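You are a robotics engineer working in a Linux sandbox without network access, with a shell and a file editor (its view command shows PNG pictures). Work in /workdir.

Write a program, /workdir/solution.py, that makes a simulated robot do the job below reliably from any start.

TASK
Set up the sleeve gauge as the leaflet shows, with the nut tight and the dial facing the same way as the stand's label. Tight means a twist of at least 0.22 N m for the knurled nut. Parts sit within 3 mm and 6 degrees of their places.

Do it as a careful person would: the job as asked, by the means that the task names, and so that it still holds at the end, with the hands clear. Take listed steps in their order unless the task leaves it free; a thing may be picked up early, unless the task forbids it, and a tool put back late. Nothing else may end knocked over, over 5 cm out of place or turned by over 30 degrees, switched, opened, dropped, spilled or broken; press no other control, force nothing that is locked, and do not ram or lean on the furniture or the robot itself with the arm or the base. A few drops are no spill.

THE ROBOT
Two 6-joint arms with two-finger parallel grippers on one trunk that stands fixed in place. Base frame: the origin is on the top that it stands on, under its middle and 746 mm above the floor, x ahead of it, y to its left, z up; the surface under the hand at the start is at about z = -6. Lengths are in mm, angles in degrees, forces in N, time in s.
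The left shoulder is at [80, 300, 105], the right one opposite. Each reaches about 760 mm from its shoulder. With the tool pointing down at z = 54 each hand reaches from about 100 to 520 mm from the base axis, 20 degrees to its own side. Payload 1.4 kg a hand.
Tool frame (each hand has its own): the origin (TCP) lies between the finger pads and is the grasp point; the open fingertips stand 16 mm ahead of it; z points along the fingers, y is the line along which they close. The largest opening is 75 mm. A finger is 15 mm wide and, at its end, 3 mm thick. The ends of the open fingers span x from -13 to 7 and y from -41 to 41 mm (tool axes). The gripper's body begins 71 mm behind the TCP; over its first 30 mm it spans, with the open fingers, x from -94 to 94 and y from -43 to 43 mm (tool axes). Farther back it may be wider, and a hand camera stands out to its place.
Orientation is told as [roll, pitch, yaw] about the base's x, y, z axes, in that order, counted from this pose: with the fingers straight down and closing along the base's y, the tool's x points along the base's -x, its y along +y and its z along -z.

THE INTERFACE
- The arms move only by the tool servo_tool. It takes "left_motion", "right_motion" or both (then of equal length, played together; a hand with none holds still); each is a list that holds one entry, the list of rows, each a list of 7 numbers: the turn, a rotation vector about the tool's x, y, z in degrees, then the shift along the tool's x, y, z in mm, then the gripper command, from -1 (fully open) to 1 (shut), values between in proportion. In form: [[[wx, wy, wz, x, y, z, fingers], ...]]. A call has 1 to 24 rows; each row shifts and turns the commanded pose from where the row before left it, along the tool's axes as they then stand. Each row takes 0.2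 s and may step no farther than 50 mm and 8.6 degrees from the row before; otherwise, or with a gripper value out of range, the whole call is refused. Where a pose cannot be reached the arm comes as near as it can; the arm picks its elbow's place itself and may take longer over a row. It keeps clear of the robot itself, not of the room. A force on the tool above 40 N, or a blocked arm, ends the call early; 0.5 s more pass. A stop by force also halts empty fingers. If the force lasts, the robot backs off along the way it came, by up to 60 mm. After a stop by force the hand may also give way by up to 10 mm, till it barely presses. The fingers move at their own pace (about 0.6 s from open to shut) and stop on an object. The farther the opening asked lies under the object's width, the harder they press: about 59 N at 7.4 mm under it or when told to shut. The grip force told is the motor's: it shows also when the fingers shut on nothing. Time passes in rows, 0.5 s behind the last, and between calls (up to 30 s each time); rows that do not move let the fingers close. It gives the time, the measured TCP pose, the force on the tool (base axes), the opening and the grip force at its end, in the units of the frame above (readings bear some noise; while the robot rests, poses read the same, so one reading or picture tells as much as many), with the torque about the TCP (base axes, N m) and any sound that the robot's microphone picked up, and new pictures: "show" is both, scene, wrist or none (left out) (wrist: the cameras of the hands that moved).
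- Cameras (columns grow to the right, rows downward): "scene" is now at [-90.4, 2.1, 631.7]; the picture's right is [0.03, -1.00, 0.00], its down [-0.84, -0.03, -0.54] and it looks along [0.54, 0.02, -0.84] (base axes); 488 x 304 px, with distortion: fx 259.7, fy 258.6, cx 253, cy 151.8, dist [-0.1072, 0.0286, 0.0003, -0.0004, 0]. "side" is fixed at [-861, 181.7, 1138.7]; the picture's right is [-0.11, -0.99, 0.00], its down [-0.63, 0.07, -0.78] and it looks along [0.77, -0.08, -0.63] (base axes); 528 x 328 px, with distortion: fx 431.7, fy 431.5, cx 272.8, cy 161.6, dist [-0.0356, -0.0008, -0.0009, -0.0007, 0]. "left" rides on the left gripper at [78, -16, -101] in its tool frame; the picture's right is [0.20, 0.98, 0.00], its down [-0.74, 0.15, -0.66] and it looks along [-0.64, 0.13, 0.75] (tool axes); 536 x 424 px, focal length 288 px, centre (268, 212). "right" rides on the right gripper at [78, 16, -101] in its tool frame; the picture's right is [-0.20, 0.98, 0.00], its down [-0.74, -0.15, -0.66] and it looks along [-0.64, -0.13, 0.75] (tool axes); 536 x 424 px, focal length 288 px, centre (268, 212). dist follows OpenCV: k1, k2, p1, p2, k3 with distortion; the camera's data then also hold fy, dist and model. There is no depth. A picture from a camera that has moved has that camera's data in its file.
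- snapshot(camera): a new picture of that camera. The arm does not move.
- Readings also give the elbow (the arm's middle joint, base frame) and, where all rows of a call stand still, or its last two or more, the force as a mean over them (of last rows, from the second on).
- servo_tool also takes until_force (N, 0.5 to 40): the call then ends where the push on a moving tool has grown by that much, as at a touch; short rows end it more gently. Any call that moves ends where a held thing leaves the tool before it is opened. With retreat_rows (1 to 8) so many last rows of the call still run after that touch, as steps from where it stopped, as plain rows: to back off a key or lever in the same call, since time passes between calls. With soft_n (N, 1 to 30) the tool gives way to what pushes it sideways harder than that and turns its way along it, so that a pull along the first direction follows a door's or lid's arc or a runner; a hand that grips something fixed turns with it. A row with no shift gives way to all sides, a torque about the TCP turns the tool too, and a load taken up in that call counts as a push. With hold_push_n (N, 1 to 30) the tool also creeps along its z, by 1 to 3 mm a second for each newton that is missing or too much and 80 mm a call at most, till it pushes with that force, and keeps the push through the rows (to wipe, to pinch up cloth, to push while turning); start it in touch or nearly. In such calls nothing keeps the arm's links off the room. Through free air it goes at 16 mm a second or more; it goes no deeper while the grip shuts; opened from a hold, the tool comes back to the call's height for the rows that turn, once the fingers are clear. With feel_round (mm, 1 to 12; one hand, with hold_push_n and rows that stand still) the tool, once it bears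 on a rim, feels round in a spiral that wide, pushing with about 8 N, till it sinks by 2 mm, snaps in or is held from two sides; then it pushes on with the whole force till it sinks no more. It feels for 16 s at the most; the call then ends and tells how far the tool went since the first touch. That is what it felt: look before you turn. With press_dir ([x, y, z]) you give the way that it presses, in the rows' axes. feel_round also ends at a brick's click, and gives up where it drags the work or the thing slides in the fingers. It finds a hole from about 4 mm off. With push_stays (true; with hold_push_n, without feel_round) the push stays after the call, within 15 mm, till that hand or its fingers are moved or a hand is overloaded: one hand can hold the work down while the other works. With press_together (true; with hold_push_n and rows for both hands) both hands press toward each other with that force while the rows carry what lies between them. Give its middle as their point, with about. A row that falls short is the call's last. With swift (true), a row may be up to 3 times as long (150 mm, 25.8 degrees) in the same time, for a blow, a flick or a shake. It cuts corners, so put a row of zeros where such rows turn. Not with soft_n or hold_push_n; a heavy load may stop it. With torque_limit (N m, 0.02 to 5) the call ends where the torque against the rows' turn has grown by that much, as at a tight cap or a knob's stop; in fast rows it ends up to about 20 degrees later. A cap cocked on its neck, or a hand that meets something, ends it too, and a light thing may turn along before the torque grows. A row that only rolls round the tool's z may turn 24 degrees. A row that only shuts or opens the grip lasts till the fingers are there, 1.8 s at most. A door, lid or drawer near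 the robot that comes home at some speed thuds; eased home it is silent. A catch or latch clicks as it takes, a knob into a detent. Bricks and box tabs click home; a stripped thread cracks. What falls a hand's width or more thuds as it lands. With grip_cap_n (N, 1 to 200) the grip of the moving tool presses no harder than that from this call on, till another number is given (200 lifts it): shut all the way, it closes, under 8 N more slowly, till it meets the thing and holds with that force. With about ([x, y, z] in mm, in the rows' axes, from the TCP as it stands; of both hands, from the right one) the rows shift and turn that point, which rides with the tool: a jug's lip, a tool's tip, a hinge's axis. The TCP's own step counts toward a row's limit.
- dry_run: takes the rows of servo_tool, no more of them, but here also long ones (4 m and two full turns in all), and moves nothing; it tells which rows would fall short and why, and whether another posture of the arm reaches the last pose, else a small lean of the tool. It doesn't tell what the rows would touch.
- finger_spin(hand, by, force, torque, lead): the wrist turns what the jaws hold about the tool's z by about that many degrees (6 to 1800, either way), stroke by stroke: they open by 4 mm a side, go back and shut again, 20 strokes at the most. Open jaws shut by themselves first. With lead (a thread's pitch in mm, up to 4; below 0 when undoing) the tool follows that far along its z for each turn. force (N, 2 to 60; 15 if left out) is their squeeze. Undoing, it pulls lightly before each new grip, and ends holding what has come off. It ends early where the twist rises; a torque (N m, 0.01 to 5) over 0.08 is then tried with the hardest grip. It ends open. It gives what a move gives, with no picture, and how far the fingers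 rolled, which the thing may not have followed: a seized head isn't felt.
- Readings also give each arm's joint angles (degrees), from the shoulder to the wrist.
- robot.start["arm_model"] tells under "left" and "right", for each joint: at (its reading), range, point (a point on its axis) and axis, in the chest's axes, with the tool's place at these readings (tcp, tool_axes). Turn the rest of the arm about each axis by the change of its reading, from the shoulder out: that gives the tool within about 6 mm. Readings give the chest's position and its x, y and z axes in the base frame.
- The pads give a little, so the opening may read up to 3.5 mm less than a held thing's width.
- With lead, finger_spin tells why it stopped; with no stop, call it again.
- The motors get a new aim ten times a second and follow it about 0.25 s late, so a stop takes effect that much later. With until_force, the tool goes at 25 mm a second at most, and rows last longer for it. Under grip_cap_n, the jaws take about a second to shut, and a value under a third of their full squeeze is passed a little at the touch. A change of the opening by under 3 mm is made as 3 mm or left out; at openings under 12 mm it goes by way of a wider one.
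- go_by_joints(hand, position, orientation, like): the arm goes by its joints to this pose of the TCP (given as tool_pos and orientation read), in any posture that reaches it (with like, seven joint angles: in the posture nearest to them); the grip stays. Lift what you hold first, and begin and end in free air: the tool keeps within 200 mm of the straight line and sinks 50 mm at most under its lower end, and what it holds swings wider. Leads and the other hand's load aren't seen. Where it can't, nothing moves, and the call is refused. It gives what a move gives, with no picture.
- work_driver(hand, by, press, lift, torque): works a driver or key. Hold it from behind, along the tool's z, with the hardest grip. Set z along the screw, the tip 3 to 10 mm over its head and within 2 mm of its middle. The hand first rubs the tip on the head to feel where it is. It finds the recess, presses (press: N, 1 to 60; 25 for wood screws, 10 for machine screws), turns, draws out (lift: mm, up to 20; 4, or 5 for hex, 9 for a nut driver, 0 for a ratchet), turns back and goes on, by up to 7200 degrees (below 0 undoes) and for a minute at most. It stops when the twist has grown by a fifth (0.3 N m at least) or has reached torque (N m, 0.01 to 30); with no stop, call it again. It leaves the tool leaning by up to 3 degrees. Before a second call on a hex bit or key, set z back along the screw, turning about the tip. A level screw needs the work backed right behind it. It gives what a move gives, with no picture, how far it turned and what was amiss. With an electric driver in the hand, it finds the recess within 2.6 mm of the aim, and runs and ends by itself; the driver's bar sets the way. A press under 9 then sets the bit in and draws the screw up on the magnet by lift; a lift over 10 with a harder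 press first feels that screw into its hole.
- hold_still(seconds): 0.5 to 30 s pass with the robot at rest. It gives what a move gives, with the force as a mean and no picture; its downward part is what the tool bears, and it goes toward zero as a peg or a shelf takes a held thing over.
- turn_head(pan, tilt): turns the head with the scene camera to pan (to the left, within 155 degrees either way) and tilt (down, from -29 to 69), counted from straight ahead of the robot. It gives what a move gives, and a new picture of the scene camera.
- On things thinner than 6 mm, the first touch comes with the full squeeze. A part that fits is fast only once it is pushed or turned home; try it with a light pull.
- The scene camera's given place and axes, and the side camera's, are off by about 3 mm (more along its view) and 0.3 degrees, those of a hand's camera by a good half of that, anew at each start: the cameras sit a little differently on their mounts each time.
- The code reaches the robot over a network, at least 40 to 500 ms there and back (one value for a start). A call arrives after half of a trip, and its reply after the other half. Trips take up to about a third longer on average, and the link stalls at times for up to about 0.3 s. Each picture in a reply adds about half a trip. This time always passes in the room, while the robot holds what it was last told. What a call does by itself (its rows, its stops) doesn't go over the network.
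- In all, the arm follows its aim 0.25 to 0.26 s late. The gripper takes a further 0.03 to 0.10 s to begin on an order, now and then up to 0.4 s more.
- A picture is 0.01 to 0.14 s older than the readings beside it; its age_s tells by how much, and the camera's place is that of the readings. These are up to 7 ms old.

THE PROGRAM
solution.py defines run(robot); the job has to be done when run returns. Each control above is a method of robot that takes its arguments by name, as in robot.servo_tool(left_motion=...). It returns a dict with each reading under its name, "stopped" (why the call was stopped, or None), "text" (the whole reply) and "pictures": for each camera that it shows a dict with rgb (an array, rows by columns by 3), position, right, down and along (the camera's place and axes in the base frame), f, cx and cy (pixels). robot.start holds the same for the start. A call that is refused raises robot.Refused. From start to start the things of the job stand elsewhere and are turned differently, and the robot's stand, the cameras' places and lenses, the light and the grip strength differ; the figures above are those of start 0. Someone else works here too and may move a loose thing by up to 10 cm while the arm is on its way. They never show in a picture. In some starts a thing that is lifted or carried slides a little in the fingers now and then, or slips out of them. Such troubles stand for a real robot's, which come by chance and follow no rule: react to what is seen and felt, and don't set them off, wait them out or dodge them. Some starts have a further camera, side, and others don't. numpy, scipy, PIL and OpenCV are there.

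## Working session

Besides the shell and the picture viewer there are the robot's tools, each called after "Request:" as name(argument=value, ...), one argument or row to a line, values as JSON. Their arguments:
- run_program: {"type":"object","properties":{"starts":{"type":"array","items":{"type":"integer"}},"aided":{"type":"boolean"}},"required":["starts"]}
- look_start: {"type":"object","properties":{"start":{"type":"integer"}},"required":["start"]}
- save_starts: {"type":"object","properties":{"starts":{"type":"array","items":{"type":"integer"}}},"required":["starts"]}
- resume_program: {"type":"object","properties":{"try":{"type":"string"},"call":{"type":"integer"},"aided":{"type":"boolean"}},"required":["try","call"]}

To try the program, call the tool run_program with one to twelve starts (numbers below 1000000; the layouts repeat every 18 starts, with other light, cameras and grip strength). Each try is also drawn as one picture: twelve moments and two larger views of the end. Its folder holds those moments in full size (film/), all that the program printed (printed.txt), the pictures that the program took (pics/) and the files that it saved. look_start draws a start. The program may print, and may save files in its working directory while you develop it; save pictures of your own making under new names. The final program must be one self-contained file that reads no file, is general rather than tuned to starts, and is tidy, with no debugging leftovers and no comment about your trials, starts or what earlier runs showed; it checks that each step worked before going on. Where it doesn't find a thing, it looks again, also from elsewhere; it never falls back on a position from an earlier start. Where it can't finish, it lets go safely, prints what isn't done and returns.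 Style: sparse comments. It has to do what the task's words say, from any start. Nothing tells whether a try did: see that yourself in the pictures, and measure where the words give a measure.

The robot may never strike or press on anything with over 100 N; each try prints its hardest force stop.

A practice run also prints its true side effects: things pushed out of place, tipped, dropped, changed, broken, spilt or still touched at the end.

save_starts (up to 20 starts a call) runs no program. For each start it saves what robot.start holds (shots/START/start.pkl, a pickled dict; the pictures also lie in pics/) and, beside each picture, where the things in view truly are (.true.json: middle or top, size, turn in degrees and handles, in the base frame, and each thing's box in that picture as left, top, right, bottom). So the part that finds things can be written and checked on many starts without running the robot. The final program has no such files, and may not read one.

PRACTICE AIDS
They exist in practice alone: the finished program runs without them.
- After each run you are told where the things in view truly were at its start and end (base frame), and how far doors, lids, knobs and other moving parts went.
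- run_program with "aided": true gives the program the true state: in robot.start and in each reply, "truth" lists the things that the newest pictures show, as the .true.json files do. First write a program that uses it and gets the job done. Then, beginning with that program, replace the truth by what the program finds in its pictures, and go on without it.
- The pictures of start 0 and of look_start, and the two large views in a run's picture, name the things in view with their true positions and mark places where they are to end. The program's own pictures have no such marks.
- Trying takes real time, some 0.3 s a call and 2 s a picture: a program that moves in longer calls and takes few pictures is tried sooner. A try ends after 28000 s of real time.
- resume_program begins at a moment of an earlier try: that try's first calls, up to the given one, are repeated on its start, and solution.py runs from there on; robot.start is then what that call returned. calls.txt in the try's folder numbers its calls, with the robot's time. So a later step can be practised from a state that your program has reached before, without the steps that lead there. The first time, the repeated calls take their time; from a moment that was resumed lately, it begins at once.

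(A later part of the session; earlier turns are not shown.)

```bash
cd /workdir && cat src/g_room.py src/h_scene.py
```

```text
# ---------------------------------------------------------------- planning

PARK = np.array([0, -30, 12, -6, 0, 0.0])


class Room:
    """Distance to the nearest obstacle; solids count from their top down to the table."""

    CORNER, CELL, FAR = np.array([-330, -780, 0]), 3, 78

    def __init__(self, solids, balls=(), within=None):
        self.field = np.full((420, 520, 190), self.FAR, np.uint8) if within is None else within.field.copy()
        for solid in solids:
            low, block = self.window(solid.min(0) * [1, 1, 0], solid.max(0))
            free = np.ones(block.shape[:2], np.uint8)
            if block.size:
                cells = np.rint((solid - self.CORNER) / self.CELL - low).astype(np.int32)
                cv2.fillConvexPoly(free, cv2.convexHull(cells[:, [1, 0]].copy()), 0)
                aside = cv2.distanceTransform(free, cv2.DIST_L2, 5).clip(0, 99) * self.CELL
                above = (np.arange(block.shape[2], dtype=np.float32) * self.CELL - float(solid[:, 2].max())).clip(0)
                np.minimum(block, np.sqrt(aside[..., None] ** 2 + above ** 2) + 0.5, out=block, casting='unsafe')
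        for centre, radius in zip(*balls):
            low, block = self.window(centre - radius, centre + radius)
            cells = np.ogrid[tuple(map(slice, block.shape))]
            square = sum((i * self.CELL + d).astype(np.float32) ** 2 for i, d in zip(cells, self.CORNER + low * self.CELL - centre))
            np.minimum(block, (np.sqrt(square) - float(radius)).clip(0), out=block, casting='unsafe')

    def window(self, low, high):
        low, high = (((p - self.CORNER) / self.CELL).astype(int).clip(0) for p in (low - self.FAR, high + self.FAR))
        return low, self.field[tuple(map(slice, low, high))]

    def distance(self, points):
        cells = np.rint((points - self.CORNER) / self.CELL).astype(int)
        return self.field.ravel()[np.ravel_multi_index(np.moveaxis(cells, -1, 0), self.field.shape, 'clip')]

    def clearances(self, arm, q, opening):
        """Free space round each of the arm's balls in these postures."""
        centres, radii = arm.balls(q, opening)
        free = np.minimum(self.distance(centres), centres[..., 2]) - radii
        hand = slice(30, len(hand_balls(0, 0)))
        local = apply(inv(chain(arm.footing, q)[1]), centres[:, hand])
        local[..., 2] -= local[..., 2].clip(0, LINKS[2, 2])
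        free[:, hand] = np.minimum(free[:, hand], norm(local, axis=-1) - radii[hand] - 48)
        return free

    def clearance(self, arm, q):
        free = self.clearances(arm, q, arm.width).min(1)
        if arm.load:
            points = apply(arm.frames(q)[-1] @ arm.hold, arm.load.shape.edges[::len(arm.load.shape.edges) // 90, :3])
            free = np.minimum(free, np.minimum(self.distance(points), points[..., 2]).min(1))
        return free

    def route(self, arm, goal):
        """The shortest of some ways to a posture that stays clear of everything."""
        start, rise = arm.q, -np.eye(6)[1]
        ends = [(start + rise * a, goal + rise * b) for a, b in itertools.product((0, 5, 12, 22, 35), repeat=2)]
        tucked = [np.r_[q[0], PARK[1:4], 0, q[5]] for q in (start, (start + goal) / 2, goal)]
        rng = np.random.default_rng(0)
        detours = [[], tucked[1:2], tucked[::2]] + [[q] for q in tucked[1] + rng.normal(size=(12, 6)) * 22]
        routes = [np.array([start, a, *detour, b, goal]) for a, b in ends for detour in detours]
        routes.sort(key=lambda r: norm(np.diff(r, axis=0), axis=1).sum())
        margins, best = self.clearance(arm, np.array([start, goal])), (-4, None)
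        for route in routes:
            if arm.room(route[1:]).min() < min(0, arm.room(start)):
                continue
            path = np.vstack([np.linspace(a, b, int(abs(a - b).max() / 1.5) + 2) for a, b in zip(route, route[1:])])
            needed = np.minimum(margins - 3 + norm(path[:, None] - [start, goal], axis=2), 22).min(1)
            spare = (self.clearance(arm, path) - needed).min()
            if spare >= 0:
                return route[1:]
            best = max(best, (spare, route[1:]), key=lambda b: b[0])
        if best[1] is None:
            raise Setback(f'there is no clear way for the {arm.hand} arm')
        return best[1]

    def vantage(self, arm, point, distance, earlier=()):
        """The cost and posture of a good look at a point, unlike the earlier camera poses."""
        azimuth, tilt, roll, stretch = np.random.default_rng(0).uniform((0, 0, 0, 0.9), (360, 60, 360, 1.4), (5000, 4)).T
        tools = spin(Z, azimuth) @ spin(Y, tilt) @ spin(Z, roll) @ pose(DOWN)
        sight = apply(tools, [unit([-0.45, 0.1 * arm.out, 0.9])])[:, 0]
        eyes = point - sight * distance * stretch[:, None]
        tools[:, :3, 3] = eyes - (tools @ arm.camera)[:, :3, 3]
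        q = arm.joints(tools)
        cost = norm((q - arm.q) * [1, 1, 1, 1, 1, 0.5], axis=1) / 90 + (angle(sight, -Z) / 35) ** 4 + 2 * stretch
        for T in earlier:
            cost += 2 * np.exp(-(angle(sight, point - T[:3, 3]) / 30) ** 2) + 0.4 * (tools @ arm.camera)[:, :3, 0] @ T[:3, 0]
        rays = point - sight[:, None] * np.linspace(70, distance * 0.9, 10)[:, None]
        cost += 0.2 * (25.0 - self.distance(rays).min(1)).clip(0)
        good = np.flatnonzero(arm.room(q) > 4)
        good = good[self.clearance(arm, q[good]) > 25] if len(good) else good
        if not len(good):
            return np.inf, None
        best = good[cost[good].argmin()]
        return cost[best], q[best]

    def stations(self, arm, poses, grasps, widths, lift, margin=3.0):
        """Cost (poses by grasps) of holding a part there, with room to come straight down by lift."""
        tools = poses[:, None] @ grasps
        cost = np.full(tools.shape[:2], np.inf)
        for width in np.unique(widths):
            where = np.nonzero((tools[..., 2, 2] < -0.25) & (abs(tools[..., 2, 1]) < 0.6) & (widths == width))
            q = joints_for(arm.footing, up(np.array([0, 0.5, 1]) * lift)[:, None] @ tools[where]) - arm.error[arm.OFFSET]
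            room = arm.room(q).min(0)
            where, room = tuple(w[room > margin] for w in where), room[room > margin]
            if not len(room):
                continue
            T = tools[where]
            q = np.nan_to_num(arm.joints(T))
            free = self.clearances(arm, q, min(width + 12, 75))
            tips, rest = free[:, :6].min(1), free[:, 6:].min(1)
            floor = apply(T, FINGERTIP)[..., 2].min(1) - abs(T[:, 2, 1]) * (width / 2 + 6)
            value = ((angle(T[:, :3, 2], -Z) / 30) ** 2 + (T[:, 2, 1] / 0.2) ** 2 + 1.5 * np.exp((margin - room) / 4)
                     + 4 * np.exp(-rest / 5) + np.exp(-tips / 3) + (q[:, 4] / 65) ** 6 + (q[:, 2].clip(None, 0) / 55) ** 6)
            cost[where] = np.where((floor > margin / 2 - 1) & (tips > margin / 2 - 2.6) & (rest > margin - 3), value, np.inf)
        return cost


# --------------------------------------------------------------- the scene

SURVEY = np.array([[10, -20, 10, -11, -20, 55], [-45, -5, -10, -6, -5, 70], [-63, -20, 15, -11, -10, 70],
                   [-63, -20, 20, -11, 45, -105], [-35, -5, 5, -11, 30, -105], [-10, 0, 0, -6, 30, -110],
                   [-5, -10, 25, -26, 35, -105]], float)
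TABLE = np.moveaxis(np.mgrid[-90:810:3, -720:720:3, 0:1][..., 0], 0, 2).astype(np.float32)


def ramp(value, low, high):
    return np.clip((value - low) / (high - low), 0, 1)


def likeness(colour, hues):
    """How much brightness, redness and yellowness (logarithms, against the table) look like a material."""
    bright, red, yellow = np.moveaxis(hues, -1, 0)
    warm = red + yellow
    black = ramp(bright, -0.4, -0.9) * ramp(warm, 0.25, 0.05)
    return {'blue': lambda: ramp(warm, -0.3, -0.5) * ramp(yellow, -0.05, -0.2),
            'red': lambda: ramp(red, 0.4, 0.7),
            'wood': lambda: ramp(warm, 0.15, 0.35) * ramp(red, 0.6, 0.4),
            'brass': lambda: ramp(yellow, 0.2, 0.6) * ramp(red, 0.6, 0.4),
            'black': lambda: np.maximum(black, 0.5 * ramp(warm, -0.1, -0.25)),
            'dial': lambda: np.maximum(black, ramp(warm, -0.03, -0.12) * ramp(bright, -0.3, 0.1)),
            'steel': lambda: ramp(warm, -0.04, -0.18),
            'table': lambda: ramp(np.hypot(red, yellow), 0.14, 0.07)}[colour]()


class HandView(View):
    def __init__(self, arm):
        super().__init__(arm.picture())
        self.arm, self.q, self.side = arm, arm.q, arm.side
        self.cover([apply(inv(arm.camera), solid) for solid in hand_solids(arm.width)], 3)
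        self.place()

    def place(self):
        self.T = self.arm.frames(self.q, self.side)[-1] @ self.arm.camera

    def hues(self):
        r, g, b = np.moveaxis(np.log(cv2.GaussianBlur(self.rgb, (0, 0), 1) + 10), 2, 0)
        return np.dstack([g - float(np.percentile(g[self.clear > 0], 70)), r - g, g - b])

    def looks_like(self, colour, points):
        uv = self.project(points)
        return likeness(colour, sample(self.hues, uv) - self.arm.table_hue), self.shows(uv)

    def worth(self, points, others=()):
        """How well the view shows these points."""
        seen = self.shows(self.project(points))
        for shape, T in others:
            seen[seen] = ~shape.hides(apply(inv(T), points[seen]), apply(inv(T), self.T[:3, 3]))
        return seen.mean() ** 2 * 300 / norm(points.mean(0) - self.T[:3, 3])


class Scene:
    """What is known of the table, and the looking that keeps it up to date."""

    def __init__(self, robot):
        self.robot = robot
        self.arms = [Arm(robot, hand) for hand in ('left', 'right')]
        self.calibration = Calibration(self.arms)
        self.parts = catalogue()
        self.vee, self.sleeve, self.spacer, self.beam, self.washer, self.nut, self.dial = self.parts
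        self.stand, self.leaflet = Thing('stand', STAND, 'blue'), Thing('leaflet', LEAFLET, None)
        self.holder, self.rest = Thing('dial holder', HOLDER, 'wood'), Thing('sleeve rest', REST, 'wood')
        self.stand.rests = [up(PLATE)]
        self.things = [self.stand, self.leaflet, self.holder, self.rest, *self.parts]
        self.views, self.bare = [], None
        self.feet = Shape([], MAST + [apply(arm.base @ up(-100), solid) for arm in self.arms
                                      for solid in (tube(0, 52, 0, 145) + box(0, 0, 84, 204, 0, 8)).solids])
        unknown = box(350, 0, 700, 1400, 0, 100) + box(750, 0, 560, 1400, 0, 268) + box(750, 0, 660, 1400, 0, 170)
        self.fixed = Room(self.feet.solids + unknown.solids)

    def other(self, arm):
        return self.arms[arm is self.arms[0]]

    def others(self, *but):
        poses = {thing: thing.T for thing in self.things} | {a.load: a.tool @ a.hold for a in self.arms if a.load}
        return [(thing.shape, T) for thing, T in poses.items() if T is not None and thing not in but]

    def room(self, arm, *but):
        """What one arm has to keep clear of while the other one is parked."""
        loose = self.others(self.leaflet, self.stand, arm.load, *but)
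        return Room([apply(T, solid) for shape, T in loose for solid in shape.solids],
                    self.other(arm).balls(PARK, 75, (1, 2, 3)), self.fixed)

    def move(self, arm, q):
        if abs(q - arm.aim).max() > 0.01:
            arm.follow(self.room(arm).route(arm, q))

    def inspect(self, point, distance, count, arms=None, earlier=()):
        """Pictures of a point from different sides."""
        views, rooms = [], {arm: self.room(arm) for arm in arms or self.arms}
        for _ in range(count):
            eyes = [view.T for view in (*earlier, *views)]
            options = [(*room.vantage(arm, point, distance, eyes), arm) for arm, room in rooms.items()]
            _, q, arm = min(options, key=lambda option: option[0] + np.allclose(option[2].aim, PARK))
            if q is not None:
                self.move(self.other(arm), PARK)
                arm.opening = 75.0
                self.move(arm, q)
                views.append(self.look(arm))
        return views

    def look(self, arm):
        self.views = self.views[-15:] + [HandView(arm)]
        return self.views[-1]

    def recalibrate(self, rounds=2):
        self.calibration.solve(rounds)
        for view in self.views:
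            view.place()

    def best_views(self, views, thing, centre, count):
        points = np.vstack([circle(r * thing.radius, 8) for r in (0.4, 0.9)]) + centre
        blocks = [(self.feet, np.eye(4))] + [(LEAFLET, self.leaflet.T)] * (self.leaflet.T is not None)
        worth = np.array([view.worth(points, blocks) for view in views])
        return [views[i] for i in np.argsort(-worth)[:count] if worth[i] > max(0.08, 0.3 * worth.max())]

    def chart(self, views, colour, height):
        """A map of the table that tells where the views show this material."""
        found, shown = 0, 0.3
        for view in views:
            like, seen = view.looks_like(colour, TABLE + Z * height)
            weight = seen * (400 / norm(TABLE - view.T[:3, 3], axis=2)) ** 2
            found, shown = found + like * weight, shown + weight
        return (found / shown).astype(np.float32)

    def taken(self, *but):
        """A map of the table that tells where known things stand."""
        mask = np.zeros(TABLE.shape[:2], np.uint8)
        for shape, T in self.others(*but) + [(self.feet, np.eye(4))]:
            for solid in shape.solids:
                cells = np.rint((apply(T, solid) - TABLE[0, 0]) / 3).astype(np.int32)
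                cv2.fillConvexPoly(mask, cv2.convexHull(cells[:, [1, 0]].copy()), 1)
        return cv2.dilate(mask, np.ones((5, 5))) > 0

    def blobs(self, views, thing, count):
        """Likely places for a thing, by its colour."""
        size = np.ptp(apply(thing.rests[0], thing.shape.corners), axis=0)
        chart = self.chart(views, thing.colour, min(0.7 * size[2], 25))
        taken, blur = self.taken(thing, self.rest), np.sqrt(size[0] * size[1]) / 10
        chart[taken] = 0
        chart = (cv2.GaussianBlur(chart, (0, 0), blur) - cv2.GaussianBlur(chart, (0, 0), 2.5 * blur)) * ~taken
        peaks = (chart == ndimage.maximum_filter(chart, 15)) & (chart > 0.04)
        return TABLE[peaks][np.argsort(-chart[peaks])[:count]].astype(float)

    def judge(self, views, thing, T, spread):
        """Fits a thing in each view by itself; gives a score for edges and colour, and the fits."""
        others = [(shape, at) for shape, at in self.others(thing) if norm((at - T)[:3, 3]) < 220]
        fits = [Fit([view], thing.shape, T, spread, others) for view in views]
        counts = np.array([fit.count for fit in fits]) + 1e-6
        likes = [view.looks_like(thing.colour, apply(fit.T, thing.inside)) for view, fit in zip(views, fits)]
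        colour = sum(like @ seen for like, seen in likes) / (sum(seen.sum() for _, seen in likes) + 1)
        edges = counts @ [fit.score for fit in fits] / max(counts.sum(), 40)
        return edges * min(1, 0.3 + 1.5 * colour), list(zip(views, fits)), edges, colour

    def locate(self, views, thing, places, rests, radius=18, spread=(1, 1, 4, 4, 4, 3)):
        """The best score, pose and fits for a thing lying in one of these ways near one of these places."""
        guesses = []
        for place in places:
            near = self.best_views(views, thing, place + Z * 15, 4)
            for k, rest in enumerate(rests * bool(near)):
                usual = 1 if k == 0 else 0.85
                found = search(near[:3], thing.shape, flat(place, thing.headings(rest)) @ rest, radius, count=2)
                guesses += [(match * usual, usual, T, near) for match, T in found]
        best = (0, None, [])
        for match, usual, T, near in sorted(guesses, key=lambda g: -g[0])[:5]:
            fit = Fit(near, thing.shape, T, [0.01, 0.01, 5, 5, 5, 0.01], self.others(thing))
            score, fits, edges, colour = self.judge(near, thing, fit.T, spread)
            score *= usual * min(1, 0.5 + fit.score)
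            note('   ', thing.name, fit.T[:3, 3].round(), f'{heading(fit.T[:3, 0]):.0f} match {match:.2f} joint {fit.score:.2f} edges {edges:.2f} colour {colour:.2f} n {len(near)} = {score:.2f}')
            best = max(best, (score, fit.T, fits), key=lambda b: b[0])
        return best

    def adopt(self, thing, T, fits):
        thing.T, thing.level = T, True
        for view, fit in fits:
            if fit.score > 0.33 and fit.count > 30:
                self.calibration.add(view, thing.mark, fit)
        self.recalibrate(3)
        if thing is self.sleeve and abs(T[2, 3] - thing.rests[0][2, 3]) < 1:
            self.rest.T = flat(thing.T[:3, 3] * [1, 1, 0], heading(thing.T[:3, 2]) + 90)

    def find_stand(self, arm):
        """The arm is not calibrated yet, so each view is searched by itself."""
        stand, spread = self.stand, [3, 3, 4, 12, 12, 12]
        views = [view for view in self.views if view.arm is arm]
        places = self.blobs(self.views, stand, 3) if stand.T is None else [stand.T[:3, 3] * [1, 1, 0]]
        for place in places:
            found = 0
            for view in self.best_views(views, stand, place, 5):
                yaws = every(5) if stand.T is None else heading(stand.T[:3, 0]) + np.arange(-8, 9, 4)
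                guesses = search([view], STAND, flat(place + Z * PLATE, yaws), 56, 4)
                fit = max((Fit([view], STAND, T, spread, reach=12) for _, T in guesses), key=lambda f: f.score)
                note('    stand', arm.hand, fit.T[:3, 3].round(), f'{heading(fit.T[:3, 0]):.0f} match {guesses[0][0]:.2f} {fit.score:.2f}', fit.count)
                if fit.score > 0.36 and fit.count > 120:
                    if stand.T is None:
                        stand.T = flat(np.r_[fit.T[:2, 3], PLATE], heading(fit.T[:3, 0]))
                    self.calibration.add(view, stand.mark, fit)
                    self.recalibrate(6)
                    found, place = found + 1, stand.T[:3, 3] * [1, 1, 0]
            if found:
                return True
        return False

    def find_leaflet(self):
        """Its printed face is the one large patch that is full of edges."""
        across, along = np.mgrid[-1.2:1.3:0.3, -0.12:1.13:0.248].reshape(2, -1)
        points = np.outer(across, X * 210) + np.outer(along, [0, 162, 262]) - Y * 96
        sign = np.where((abs(across) < 1) & (abs(along - 0.5) < 0.5), 1, -0.7)
        places = np.mgrid[420:860:20, -460:470:24, 0:1].reshape(3, -1).T
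        poses = flat(places[:, None], np.arange(-170, -9, 8)).reshape(-1, 4, 4)
        points, score = apply(poses, points), 0
        for view in self.views:
            busy = cv2.blur((np.hypot(view.du, view.dv)[..., 0] > 4 + view.grain) * view.clear * np.float32(1), (21, 21))
            uv = view.project(points)
            score = score + ((np.minimum(sample(busy, uv), 0.3) - 0.15) * view.shows(uv)) @ sign
        T = poses[score.argmax()]
        views = [view for view in self.views if len(view.trace(LEAFLET, T)[0]) > 30]
        if views:
            T = search(views, LEAFLET, T @ spin(Z, np.arange(-12, 13, 2)), 48, 4)[0][1]
            fit = Fit(views, LEAFLET, T, [0.01, 0.01, 2, 8, 8, 0.01])
            note('    leaflet', score.max(), fit.score, gap(poses[score.argmax()], fit.T))
            self.leaflet.T = fit.T

    def sweep(self):
        """Pictures of the whole table."""
        views = []
        for arm in self.arms:
            self.move(self.other(arm), PARK)
            for q in SURVEY * [arm.out, 1, 1, 1, arm.out, arm.out]:
                self.move(arm, q)
                views.append(self.look(arm))
            uvs = [(view, view.project(TABLE[70:200:3, 110:370:3])) for view in views[-len(SURVEY):]]
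            arm.table_hue = np.median(np.vstack([sample(v.hues, uv)[v.shows(uv)] for v, uv in uvs]), 0) * [0, 1, 1]
        return views

    def survey(self):
        for arm in self.arms:
            arm.check_mount(self.robot.start['pictures'][arm.hand])
            arm.follow([np.r_[arm.q[0], PARK[1:]], PARK])
        views = self.sweep()
        for arm in self.arms:
            self.find_stand(arm)
        self.find_leaflet()
        if self.stand.T is None:
            raise Setback('the stand is not in sight')
        self.bare = self.chart(views, 'table', 0) > 0.3
        for thing in (self.beam, self.holder, self.spacer, self.sleeve, self.dial, self.vee, self.nut):
            score, T, fits = self.locate(views, thing, self.blobs(views, thing, 4), thing.rests[:2])
            if score > 0.3:
                self.adopt(thing, T, fits)
        solids = self.feet.solids + STAND.moved(self.stand.T).solids
        if self.leaflet.T is not None:
            solids += (LEAFLET + box(0, 336, 1600, 400, 0, 600)).moved(self.leaflet.T).solids
        self.fixed = Room(solids)
        for arm in self.arms[::-1]:
            for view in self.inspect(apply(self.stand.T, Z * 20), 230, 3, [arm]):
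                self.sight(view, self.stand, 3)

    def sight(self, view, thing, doubt=1.0):
        """Measures a thing afresh where it is expected; gives its pose as this view has it."""
        spread = np.array([0.3, 0.3, 2, 3, 3, 1.2]) * doubt
        fit = max((Fit([view], thing.shape, thing.T, spread * scale, self.others(thing), reach)
                   for scale, reach in ((0.4, 5), (1, 12))), key=lambda f: f.score)
        note('    sight', thing.name, f'{fit.score:.2f} n{fit.count}', gap(thing.T, fit.T))
        if fit.score < 0.25 or fit.count < 25:
            return None
        if thing.level:
            local = inv(view.T) @ fit.T
            self.calibration.add(view, thing.mark, fit)
            self.recalibrate()
            fit.T = view.T @ local
            return fit.blend(view, thing.T, 3 * Calibration.NOISE)
        return fit.blend(view, thing.T, np.eye(6))

    def leads(self, part):
        """Places where a part may be: where it was last, then what ever wider looks suggest."""
        if part is self.washer and part.T is None and self.holder.T is not None:
            part.T = self.holder.T @ shift(40, 0, 25)
        if part.T is not None:
            last = part.T[:3, 3]
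            yield last, not part.level
            views = self.inspect(last, 360, 2)
            score, T, _ = self.locate(views, part, self.blobs(views, part, 6), part.rests)
            if score > 0.2:
                yield T[:3, 3], False
        views = self.sweep()
        places = self.blobs(views, part, 8)
        score, T, _ = self.locate(views, part, places, part.rests)
        if score > 0.2:
            yield T[:3, 3], False
        for place in places[:4]:
            yield place + Z * 20, True

    def locate_askew(self, views, part, place):
        """As locate, for a part that may lean in any way."""
        rng = np.random.default_rng(0)
        poses = pose(Rotation.from_quat(rng.normal(size=(300 if part.round else 2500, 4))).as_matrix(), place)
        poses = list(poses) + [part.T] * (part.T is not None)
        for radius, step, count, scatter in ((20, 4, 14, 7), (8, 4, 6, 3), (4, 2, 4, 0)):
            found = [T for _, T in search(views, part.shape, poses, radius, step, count, level=False)]
            poses = found + [nudge(T, np.r_[d, 0, 0, 0]) for T in found for d in rng.normal(size=(60, 3)) * scatter]
        fit = max((Fit(views, part.shape, T, [5] * 6, self.others(part)) for T in found), key=lambda f: f.score)
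        note('    askew', part.name, fit.T[:3, 3], fit.T[:3, 2], fit.score, self.judge(views, part, fit.T, [2] * 6)[::2])
        return self.judge(views, part, fit.T, [2] * 6)[0], fit.T

    def find(self, part):
        """Makes sure of a part's pose by a close look from two sides."""
        for place, askew in self.leads(part):
            views = self.inspect(place, 210, 2)
            rests = part.rests
            if part.T is not None and part.level:
                rests = [shift(*-part.T[:2, 3], 0) @ part.T] + rests
            score, T, fits = self.locate(views, part, [place * [1, 1, 0]], rests, 24)
            if askew:
                tilted_score, tilted = self.locate_askew(views + self.inspect(place, 260, 1, earlier=views), part, place)
                if tilted_score > max(0.42, score + 0.08):
                    part.T, part.level = tilted, False
                    return
            if score > 0.38:
                return self.adopt(part, T, fits)
        raise Setback(f'the {part.name} is not in sight')
```

```bash
cd /workdir && cat src/i_job.py src/j_job.py
```

```text
# ---------------------------------------------------------------- handling

HOVER = 55


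class Site:
    """A place for a part: `seat` in the frame of the thing `base`, or on the table if there is none.
    The part meets it `entry` above the seat, and is let go `drop` above it."""

    def __init__(self, base, seat, entry=0.0, drop=0.0, cost=0.0):
        self.base, self.seat, self.entry, self.drop, self.cost = base, seat, entry, drop, cost
        self.lift = entry + 14 if base else 30

    @property
    def T(self):
        return self.base.T @ self.seat if self.base else self.seat


class Handling(Scene):
    """Taking parts and putting them down."""

    def spots(self, part):
        """Free places on the table where a part can be laid down and taken anew."""
        free = cv2.distanceTransform((self.bare & ~self.taken(part)).astype(np.uint8), cv2.DIST_L2, 5) * 3
        reach = np.sort([norm(TABLE[..., :2] - arm.base[:2, 3], axis=2) for arm in self.arms], 0)
        merit = np.minimum(free - part.radius - 15, 40) * (reach[0] > 220) * (reach[0] < 470) / (1 + reach[1] / 200)
        found = []
        while merit.max() > 0 and len(found) < 8:
            found.append(TABLE.reshape(-1, 3)[merit.argmax()].astype(float))
            merit *= norm(TABLE - found[-1], axis=2) > 100
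        return found

    def stopovers(self, part):
        rests = [rest for rest in part.rests if apply(rest, part.shape.corners)[:, 2].min() < 0.1]
        sites = [Site(None, flat(spot, yaw) @ rest, cost=2.0 * (k > 0)) for spot in self.spots(part)
                 for k, rest in enumerate(rests) for yaw in part.headings(rest) if yaw % 30 == 0]
        if part is self.dial:
            holes = [(self.holder, (-35, 0, 63), 5.0), (self.stand, part.seat[:3, 3], 3.0)]
            sites += [Site(base, flat(at, yaw) @ spin(X, 90), part.entry, cost=cost)
                      for base, at, cost in holes if base.T is not None for yaw in every(10)]
        return sites

    def plan(self, part, goal):
        """The next carry on the cheapest way to the goal: arm, grasp, site, and how the part is
        counted among its like poses at either end."""
        rooms = [self.room(arm, part) for arm in self.arms]
        here = Site(None, part.T, cost=np.inf)
        here.lift = HOVER
        sites, table = [], []
        for more in (lambda: [here, goal], lambda: self.stopovers(part)):
            for site in more():
                sites.append(site)
                table.append([room.stations(arm, up(site.drop) @ site.T @ part.alike, part.grasps, part.widths, site.lift)
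                              for arm, room in zip(self.arms, rooms)])
            costs, extra = np.min(table, 2), np.array([site.cost for site in sites])
            ahead = np.where(np.arange(len(sites)) == 1, 0, np.inf)
            for _ in range(4):
                onward = costs + (ahead + extra)[:, None, None]
                total = costs + onward.min(0) + part.costs + 4
                ahead = np.minimum(ahead, total.min((1, 2)))
            if ahead[0] < 15:
                break
        if not np.isfinite(ahead[0]):
            raise Setback(f'the {part.name} cannot be taken where it lies')
        a, g = np.unravel_index(total[0].argmin(), total[0].shape)
        n = onward[:, a, g].argmin()
        note(f'  plan {part.name} {self.arms[a].hand} grasp {g} site {n} cost {ahead[0]:.1f} pick {costs[0, a, g]:.1f} put {costs[n, a, g]:.1f}')
        return self.arms[a], g, sites[n], *(part.alike[table[k][a][:, g].argmin()] for k in (0, n))

    def reach(self, arm, part, grasp, width):
        """Brings the open fingers round a part, looking on the way; gives the part's pose."""
        self.move(self.other(arm), PARK)
        arm.opening = 75.0
        self.move(arm, arm.posture(up(HOVER) @ part.T @ grasp))
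        for height in (HOVER / 2, 4):
            T = self.sight(self.look(arm), part)
            if T is None:
                raise Setback(f'the {part.name} has been moved')
            arm.opening = min(width + 16, 75.0)
            arm.glide(up(height) @ T @ grasp)
        arm.settle(T @ grasp)
        return T

    def take(self, arm, part, g, like):
        grasp, width = like @ part.grasps[g], part.widths[g]
        T = self.reach(arm, part, grasp, width)
        held = inv(T @ like) @ arm.tool @ pose(p=PAD)
        meant = part.grasps[g] @ pose(p=PAD)
        note('  grasp miss', gap(T @ grasp, arm.tool), 'tilt', angle(arm.tool[:3, 2], -Z).round())
        arm.grip(0)
        note('  width', arm.width)
        if abs(arm.width + 1 - width) > 4:
            arm.grip(width + 16)
            raise Setback(f'the fingers did not close on the {part.name}')
        # Closing fingers square the part up and centre it between them.
        across = meant[:3, 1]
        held = nudge(held, np.r_[np.degrees(np.cross(held[:3, 1], across)), across * ((meant - held)[:3, 3] @ across)])
        arm.load, arm.hold, part.T = part, pose(p=PAD) @ inv(held), None
        arm.glide(up(HOVER - 5) @ arm.tool)

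    def check_hold(self, arm, view):
        """Measures how the part sits in the fingers."""
        tool, part = arm.tool, arm.load
        axes = np.kron(np.eye(2), tool[:3, :3])
        firm, slid = (axes * np.square(spread) @ axes.T for spread in ([0.5, 0.6, 0.5, 0.7, 0.3, 0.7], [1, 6, 1, 4, 0.4, 4]))
        fits = [Fit([view], part.shape, tool @ arm.hold, spread, self.others(part), reach)
                for spread, reach in ((firm, 6), (slid, 16))]
        moved = fits[1].score > fits[0].score + 0.06
        note('    hold', part.name, f'{fits[0].score:.2f} n{fits[0].count}', gap(arm.hold, inv(tool) @ fits[0].T), *[f'SLID {fits[1].score:.2f}', gap(arm.hold, inv(tool) @ fits[1].T)] * int(moved))
        arm.hold = inv(tool) @ fits[int(moved)].blend(view, tool @ arm.hold, slid if moved else firm)

    def line_up(self, arm, site, like, aside):
        """Brings the held part just above its site; gives the tool's pose for the seat and the part's foot."""
        for height in (site.entry + 7, site.entry + 3)[:1 + bool(site.base)]:
            view = self.look(arm)
            self.check_hold(arm, view)
            base = self.sight(view, site.base) if site.base else None
            T = pose(p=aside) @ (site.T if base is None else base @ site.seat) @ like
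            tool = T @ inv(arm.hold)
            foot = apply(inv(tool), np.r_[T[:2, 3], apply(T, arm.load.shape.corners)[:, 2].min()])
            note('    off', gap(up(height) @ T, arm.tool @ arm.hold))
            arm.settle(up(height) @ tool, foot, 0.6 if site.base else 1.5)
        return tool, foot

    def lower(self, arm, tool, foot, bottom):
        """Lowers the held part step by step; gives the height at which it stopped."""
        def height():
            return (apply(arm.tool, foot) - apply(tool, foot))[2]
        level = height()
        while height() > bottom + 0.7 and level > height() - 6:
            level = min(level - (2.5 if level > bottom + 2 else 1.5), height() - 1)
            arm.correct(up(level) @ tool, foot)
            fine(f'      level {level:.1f}', apply(arm.tool, foot) - apply(tool, foot), gap(tool, arm.tool)[:3], np.array(arm.reply[arm.hand + '_force']))
        return height()

    def put(self, arm, site, like):
        self.move(arm, arm.posture(up(site.lift) @ site.T @ like @ inv(arm.hold)))
        for aside in [np.zeros(3)] * 2 + list(circle(1.3, 5)):
            tool, foot = self.line_up(arm, site, like, aside)
            left = self.lower(arm, tool, foot, site.drop)
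            note('  lowered', arm.load.name, f'{left - site.drop:.1f}', apply(arm.tool, foot) - apply(tool, foot), 'tilt', angle(arm.tool[:3, 2], -Z).round())
            if left < site.drop + 3:
                if site.drop:
                    arm.settle(up(site.drop) @ tool, foot, 0.8)
                return
            note('  BLOCKED')
            arm.glide(up(max(4, site.entry + 7 - left)) @ arm.tool)
        raise Setback(f'the {arm.load.name} does not go in')

    def release(self, arm, T):
        arm.relax()
        arm.load.T, arm.load.level, arm.load = T, True, None
        arm.grip(arm.width + 16)
        self.withdraw(arm)

    def set_aside(self, arm):
        """Puts down what the hand holds, wherever that is easiest."""
        part, room, options = arm.load, self.room(arm), []
        for site in self.stopovers(part):
            costs = room.stations(arm, site.T @ part.alike, inv(arm.hold)[None], np.array([arm.width]), site.lift, 1)
            options.append((costs.min() + 10 * site.cost, site, part.alike[costs.argmin()]))
        cost, site, like = min(options, key=lambda option: option[0], default=(np.inf, None, None))
        if not np.isfinite(cost):
            raise Setback(f'there is no place to put the {part.name} down')
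        self.put(arm, site, like)
        self.release(arm, site.T @ like)

    def recover(self):
        """After a setback, gets the hands empty and out in the open."""
        for arm in self.arms:
            arm.regain()
            if arm.load:
                arm.grip(0)
                if arm.width < 4:
                    arm.load.T, arm.load.level, arm.load = arm.tool @ arm.hold, False, None
            if arm.load:
                self.withdraw(arm)
                self.set_aside(arm)
            elif self.room(arm).clearance(arm, arm.q[None])[0] < 12:
                arm.relax()
                arm.grip(arm.opening if arm.opening > arm.width - 2 else arm.width + 16)
                self.withdraw(arm)

    def withdraw(self, arm):
        """Takes the hand straight up, or back along its fingers, as far as it reaches."""
        tool = arm.tool
        for length, back in itertools.product((45, 30, 15), (0, 0.5, 2)):
            goal = pose(p=length * unit(Z - back * tool[:3, 2])) @ tool
            if arm.room(arm.joints(goal)) > 0.5:
                return arm.glide(goal)


# ----------------------------------------------------------------- the job

PITCH, TIGHT = 1.75, 0.3


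class Job(Handling):
    """The leaflet's steps, each one checked and tried again if need be."""

    def seated(self, part, views):
        """Whether the views show a part in its seat, rather than somewhere near it."""
        seat, others = self.stand.T @ part.seat, self.others(part)
        fit = Fit(views, part.shape, seat, [0.02, 0.02, 2, 2, 2, 0.1], others)
        rival = max((Fit(views, part.shape, up(h) @ seat, [3] * 6, others, 12) for h in (0, 6)), key=lambda f: f.score)
        miss = gap(seat, (rival if rival.score > fit.score + 0.12 else fit).T)
        note('  seated', part.name, f'{fit.score:.2f} n{fit.count}', gap(seat, fit.T)[2:], f'{rival.score:.2f}', gap(seat, rival.T))
        if part.round:
            miss[:3] = np.cross(miss[:3], seat[:3, 2])
        part.level = fit.score > 0.25 and norm(miss[3:]) < 2.3 and norm(miss[:3] / [8, 8, 4]) < 1
        part.T = fit.T if part.level else rival.T
        return part.level

    def views_of(self, part, arm):
        """Two views of a part's seat, each placed by the stand as it shows there."""
        views = [self.look(arm)]
        views += self.inspect((self.stand.T @ part.seat)[:3, 3], 200, 1, earlier=views)
        seen = [(view, inv(T) @ view.T) for view in views if (T := self.sight(view, self.stand)) is not None]
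        for view, eye in seen:
            view.T = self.stand.T @ eye
        return views

    def about_stud(self, tool, degrees):
        axis = self.stand.T @ self.nut.seat
        return axis @ spin(Z, degrees) @ inv(axis) @ tool

    def arc(self, arm, room, tool, lift):
        """How far the tool can swing about the stud either way, at this height and lifted."""
        yaws = np.arange(-235, 236, 5)
        low, high = (arm.joints(self.about_stud(up(h) @ tool, yaws)) for h in (0, lift))
        free = room.clearances(arm, np.nan_to_num(low), 50)
        good = (arm.room(low) > 4) & (arm.room(high) > 3) & (free[:, 6:].min(1) > 0) & (free[:, 30:].min(1) > 10)
        runs = ndimage.label(good | (yaws == 0))[0]
        return yaws[runs == runs[yaws == 0]][[0, -1]]

    def stroke(self, arm, degrees):
        """Turns the held nut clockwise; tells whether it came tight."""
        start, effort = arm.tool, 0.0
        for steps in np.linspace(0, degrees, 4 * (degrees // 21 + 1) + 1)[1:].reshape(-1, 4):
            arm.trail(up(-1 - steps * PITCH / 360) @ self.about_stud(start, -steps), 1)
            if arm.twist > TIGHT:
                arm.send([arm.aim] * 4)
            (note if arm.twist > 0.2 else fine)('      twist', steps[-1], arm.twist, arm.aim - arm.q, arm.reply[f'{arm.hand}_gripper_force'])
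            effort = effort + arm.twist - TIGHT if arm.twist > TIGHT else 0.0
            if effort > 0.25:
                break
        arm.relax()
        return effort > 0.08

    def start_nut(self, arm, site, like):
        low, high = self.arc(arm, self.room(arm), site.T @ like @ inv(arm.hold), site.lift)
        high = min(high - 5, max(0, low + 120))
        self.put(arm, site, spin(Z, high) @ like)
        self.stroke(arm, high - low - 5)
        self.release(arm, site.T)
        return high - low

    def run_nut_down(self, turned):
        nut, options = self.nut, []
        seat = self.stand.T @ nut.seat
        for arm in self.arms:
            room = self.room(arm, nut)
            costs = room.stations(arm, seat @ nut.alike, nut.grasps, nut.widths, 30)
            for g in np.flatnonzero(np.isfinite(costs.min(0)) & (nut.costs == 0)):
                tool = seat @ nut.alike[costs[:, g].argmin()] @ nut.grasps[g]
                low, high = self.arc(arm, room, tool, 30)
                span = min(high - low - 5, 180)
                options.append((span - 5 * costs[:, g].min(), span, arm, self.about_stud(tool, (low + high + span) / 2)))
        _, span, arm, tool = max(options, key=lambda option: option[0])
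        note('  strokes', arm.hand, span, 'tilt', angle(tool[:3, 2], -Z).round(), 'first', turned)
        self.move(self.other(arm), PARK)
        arm.opening = 52.0
        self.move(arm, arm.posture(up(30) @ tool))
        tight = 0
        while turned < (nut.entry + 6) * 360 / PITCH:
            start = up(max(0, nut.entry - turned * PITCH / 360)) @ tool
            arm.settle(start)
            arm.grip(28)
            if abs(arm.width - 35) > 3:
                break
            tight = tight + 1 if self.stroke(arm, span) else 0
            arm.grip(52)
            if tight == 2:
                note('  tight after', turned)
                nut.T = seat
                self.withdraw(arm)
                return arm
            back = (heading(start[:3, 1]) - heading(arm.tool[:3, 1]) + 30) % 360 - 30
            arm.trail(self.about_stud(start, np.linspace(-back, 0, 30)), 1)
            turned += back
        raise Setback('the nut does not come tight')

    def attempt(self, part):
        """One carry of a part toward its seat; tells whether it is seated after that."""
        goal = Site(self.stand, part.seat, part.entry, part.drop)
        if part is self.nut:
            goal = Site(self.stand, up(part.entry) @ part.seat, 2)
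        self.find(part)
        offset = (part.T - goal.T)[:3, 3]
        if part is self.nut and norm(offset[:2]) < 3 and angle(part.T[:3, 2], Z) < 12:
            arm = self.run_nut_down(-offset[2] * 360 / PITCH)
            return self.seated(part, self.views_of(part, arm))
        arm, g, site, taken_as, put_as = self.plan(part, goal)
        self.take(arm, part, g, taken_as)
        if part is self.nut and site is goal:
            arm = self.run_nut_down(self.start_nut(arm, site, put_as))
        else:
            self.put(arm, site, put_as)
            self.release(arm, site.T)
        return site is goal and self.seated(part, self.views_of(part, arm))

    def install(self, part):
        if part is self.dial:
            views = self.views_of(part, min(self.arms, key=lambda arm: np.allclose(arm.aim, PARK)))
            if self.seated(self.beam, views):
                part.seat[:2, 3] = apply(inv(self.stand.T) @ self.beam.T, X * -75)[:2]
                note('  hole', part.seat[:2, 3])
        troubled = False
        for _ in range(7):
            try:
                if troubled:
                    self.recover()
                troubled = False
                if self.attempt(part):
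                    return
            except (Setback, self.robot.Refused) as trouble:
                print(f'{part.name}: {trouble}'[:90])
                note('SETBACK', trouble)
                troubled = True
        raise Setback(f'the {part.name} could not be fitted')


def run(robot):
    job = Job(robot)
    job.survey()
    for part in job.parts:
        note('==', part.name)
        job.install(part)
    for arm in job.arms:
        job.move(arm, PARK)
```

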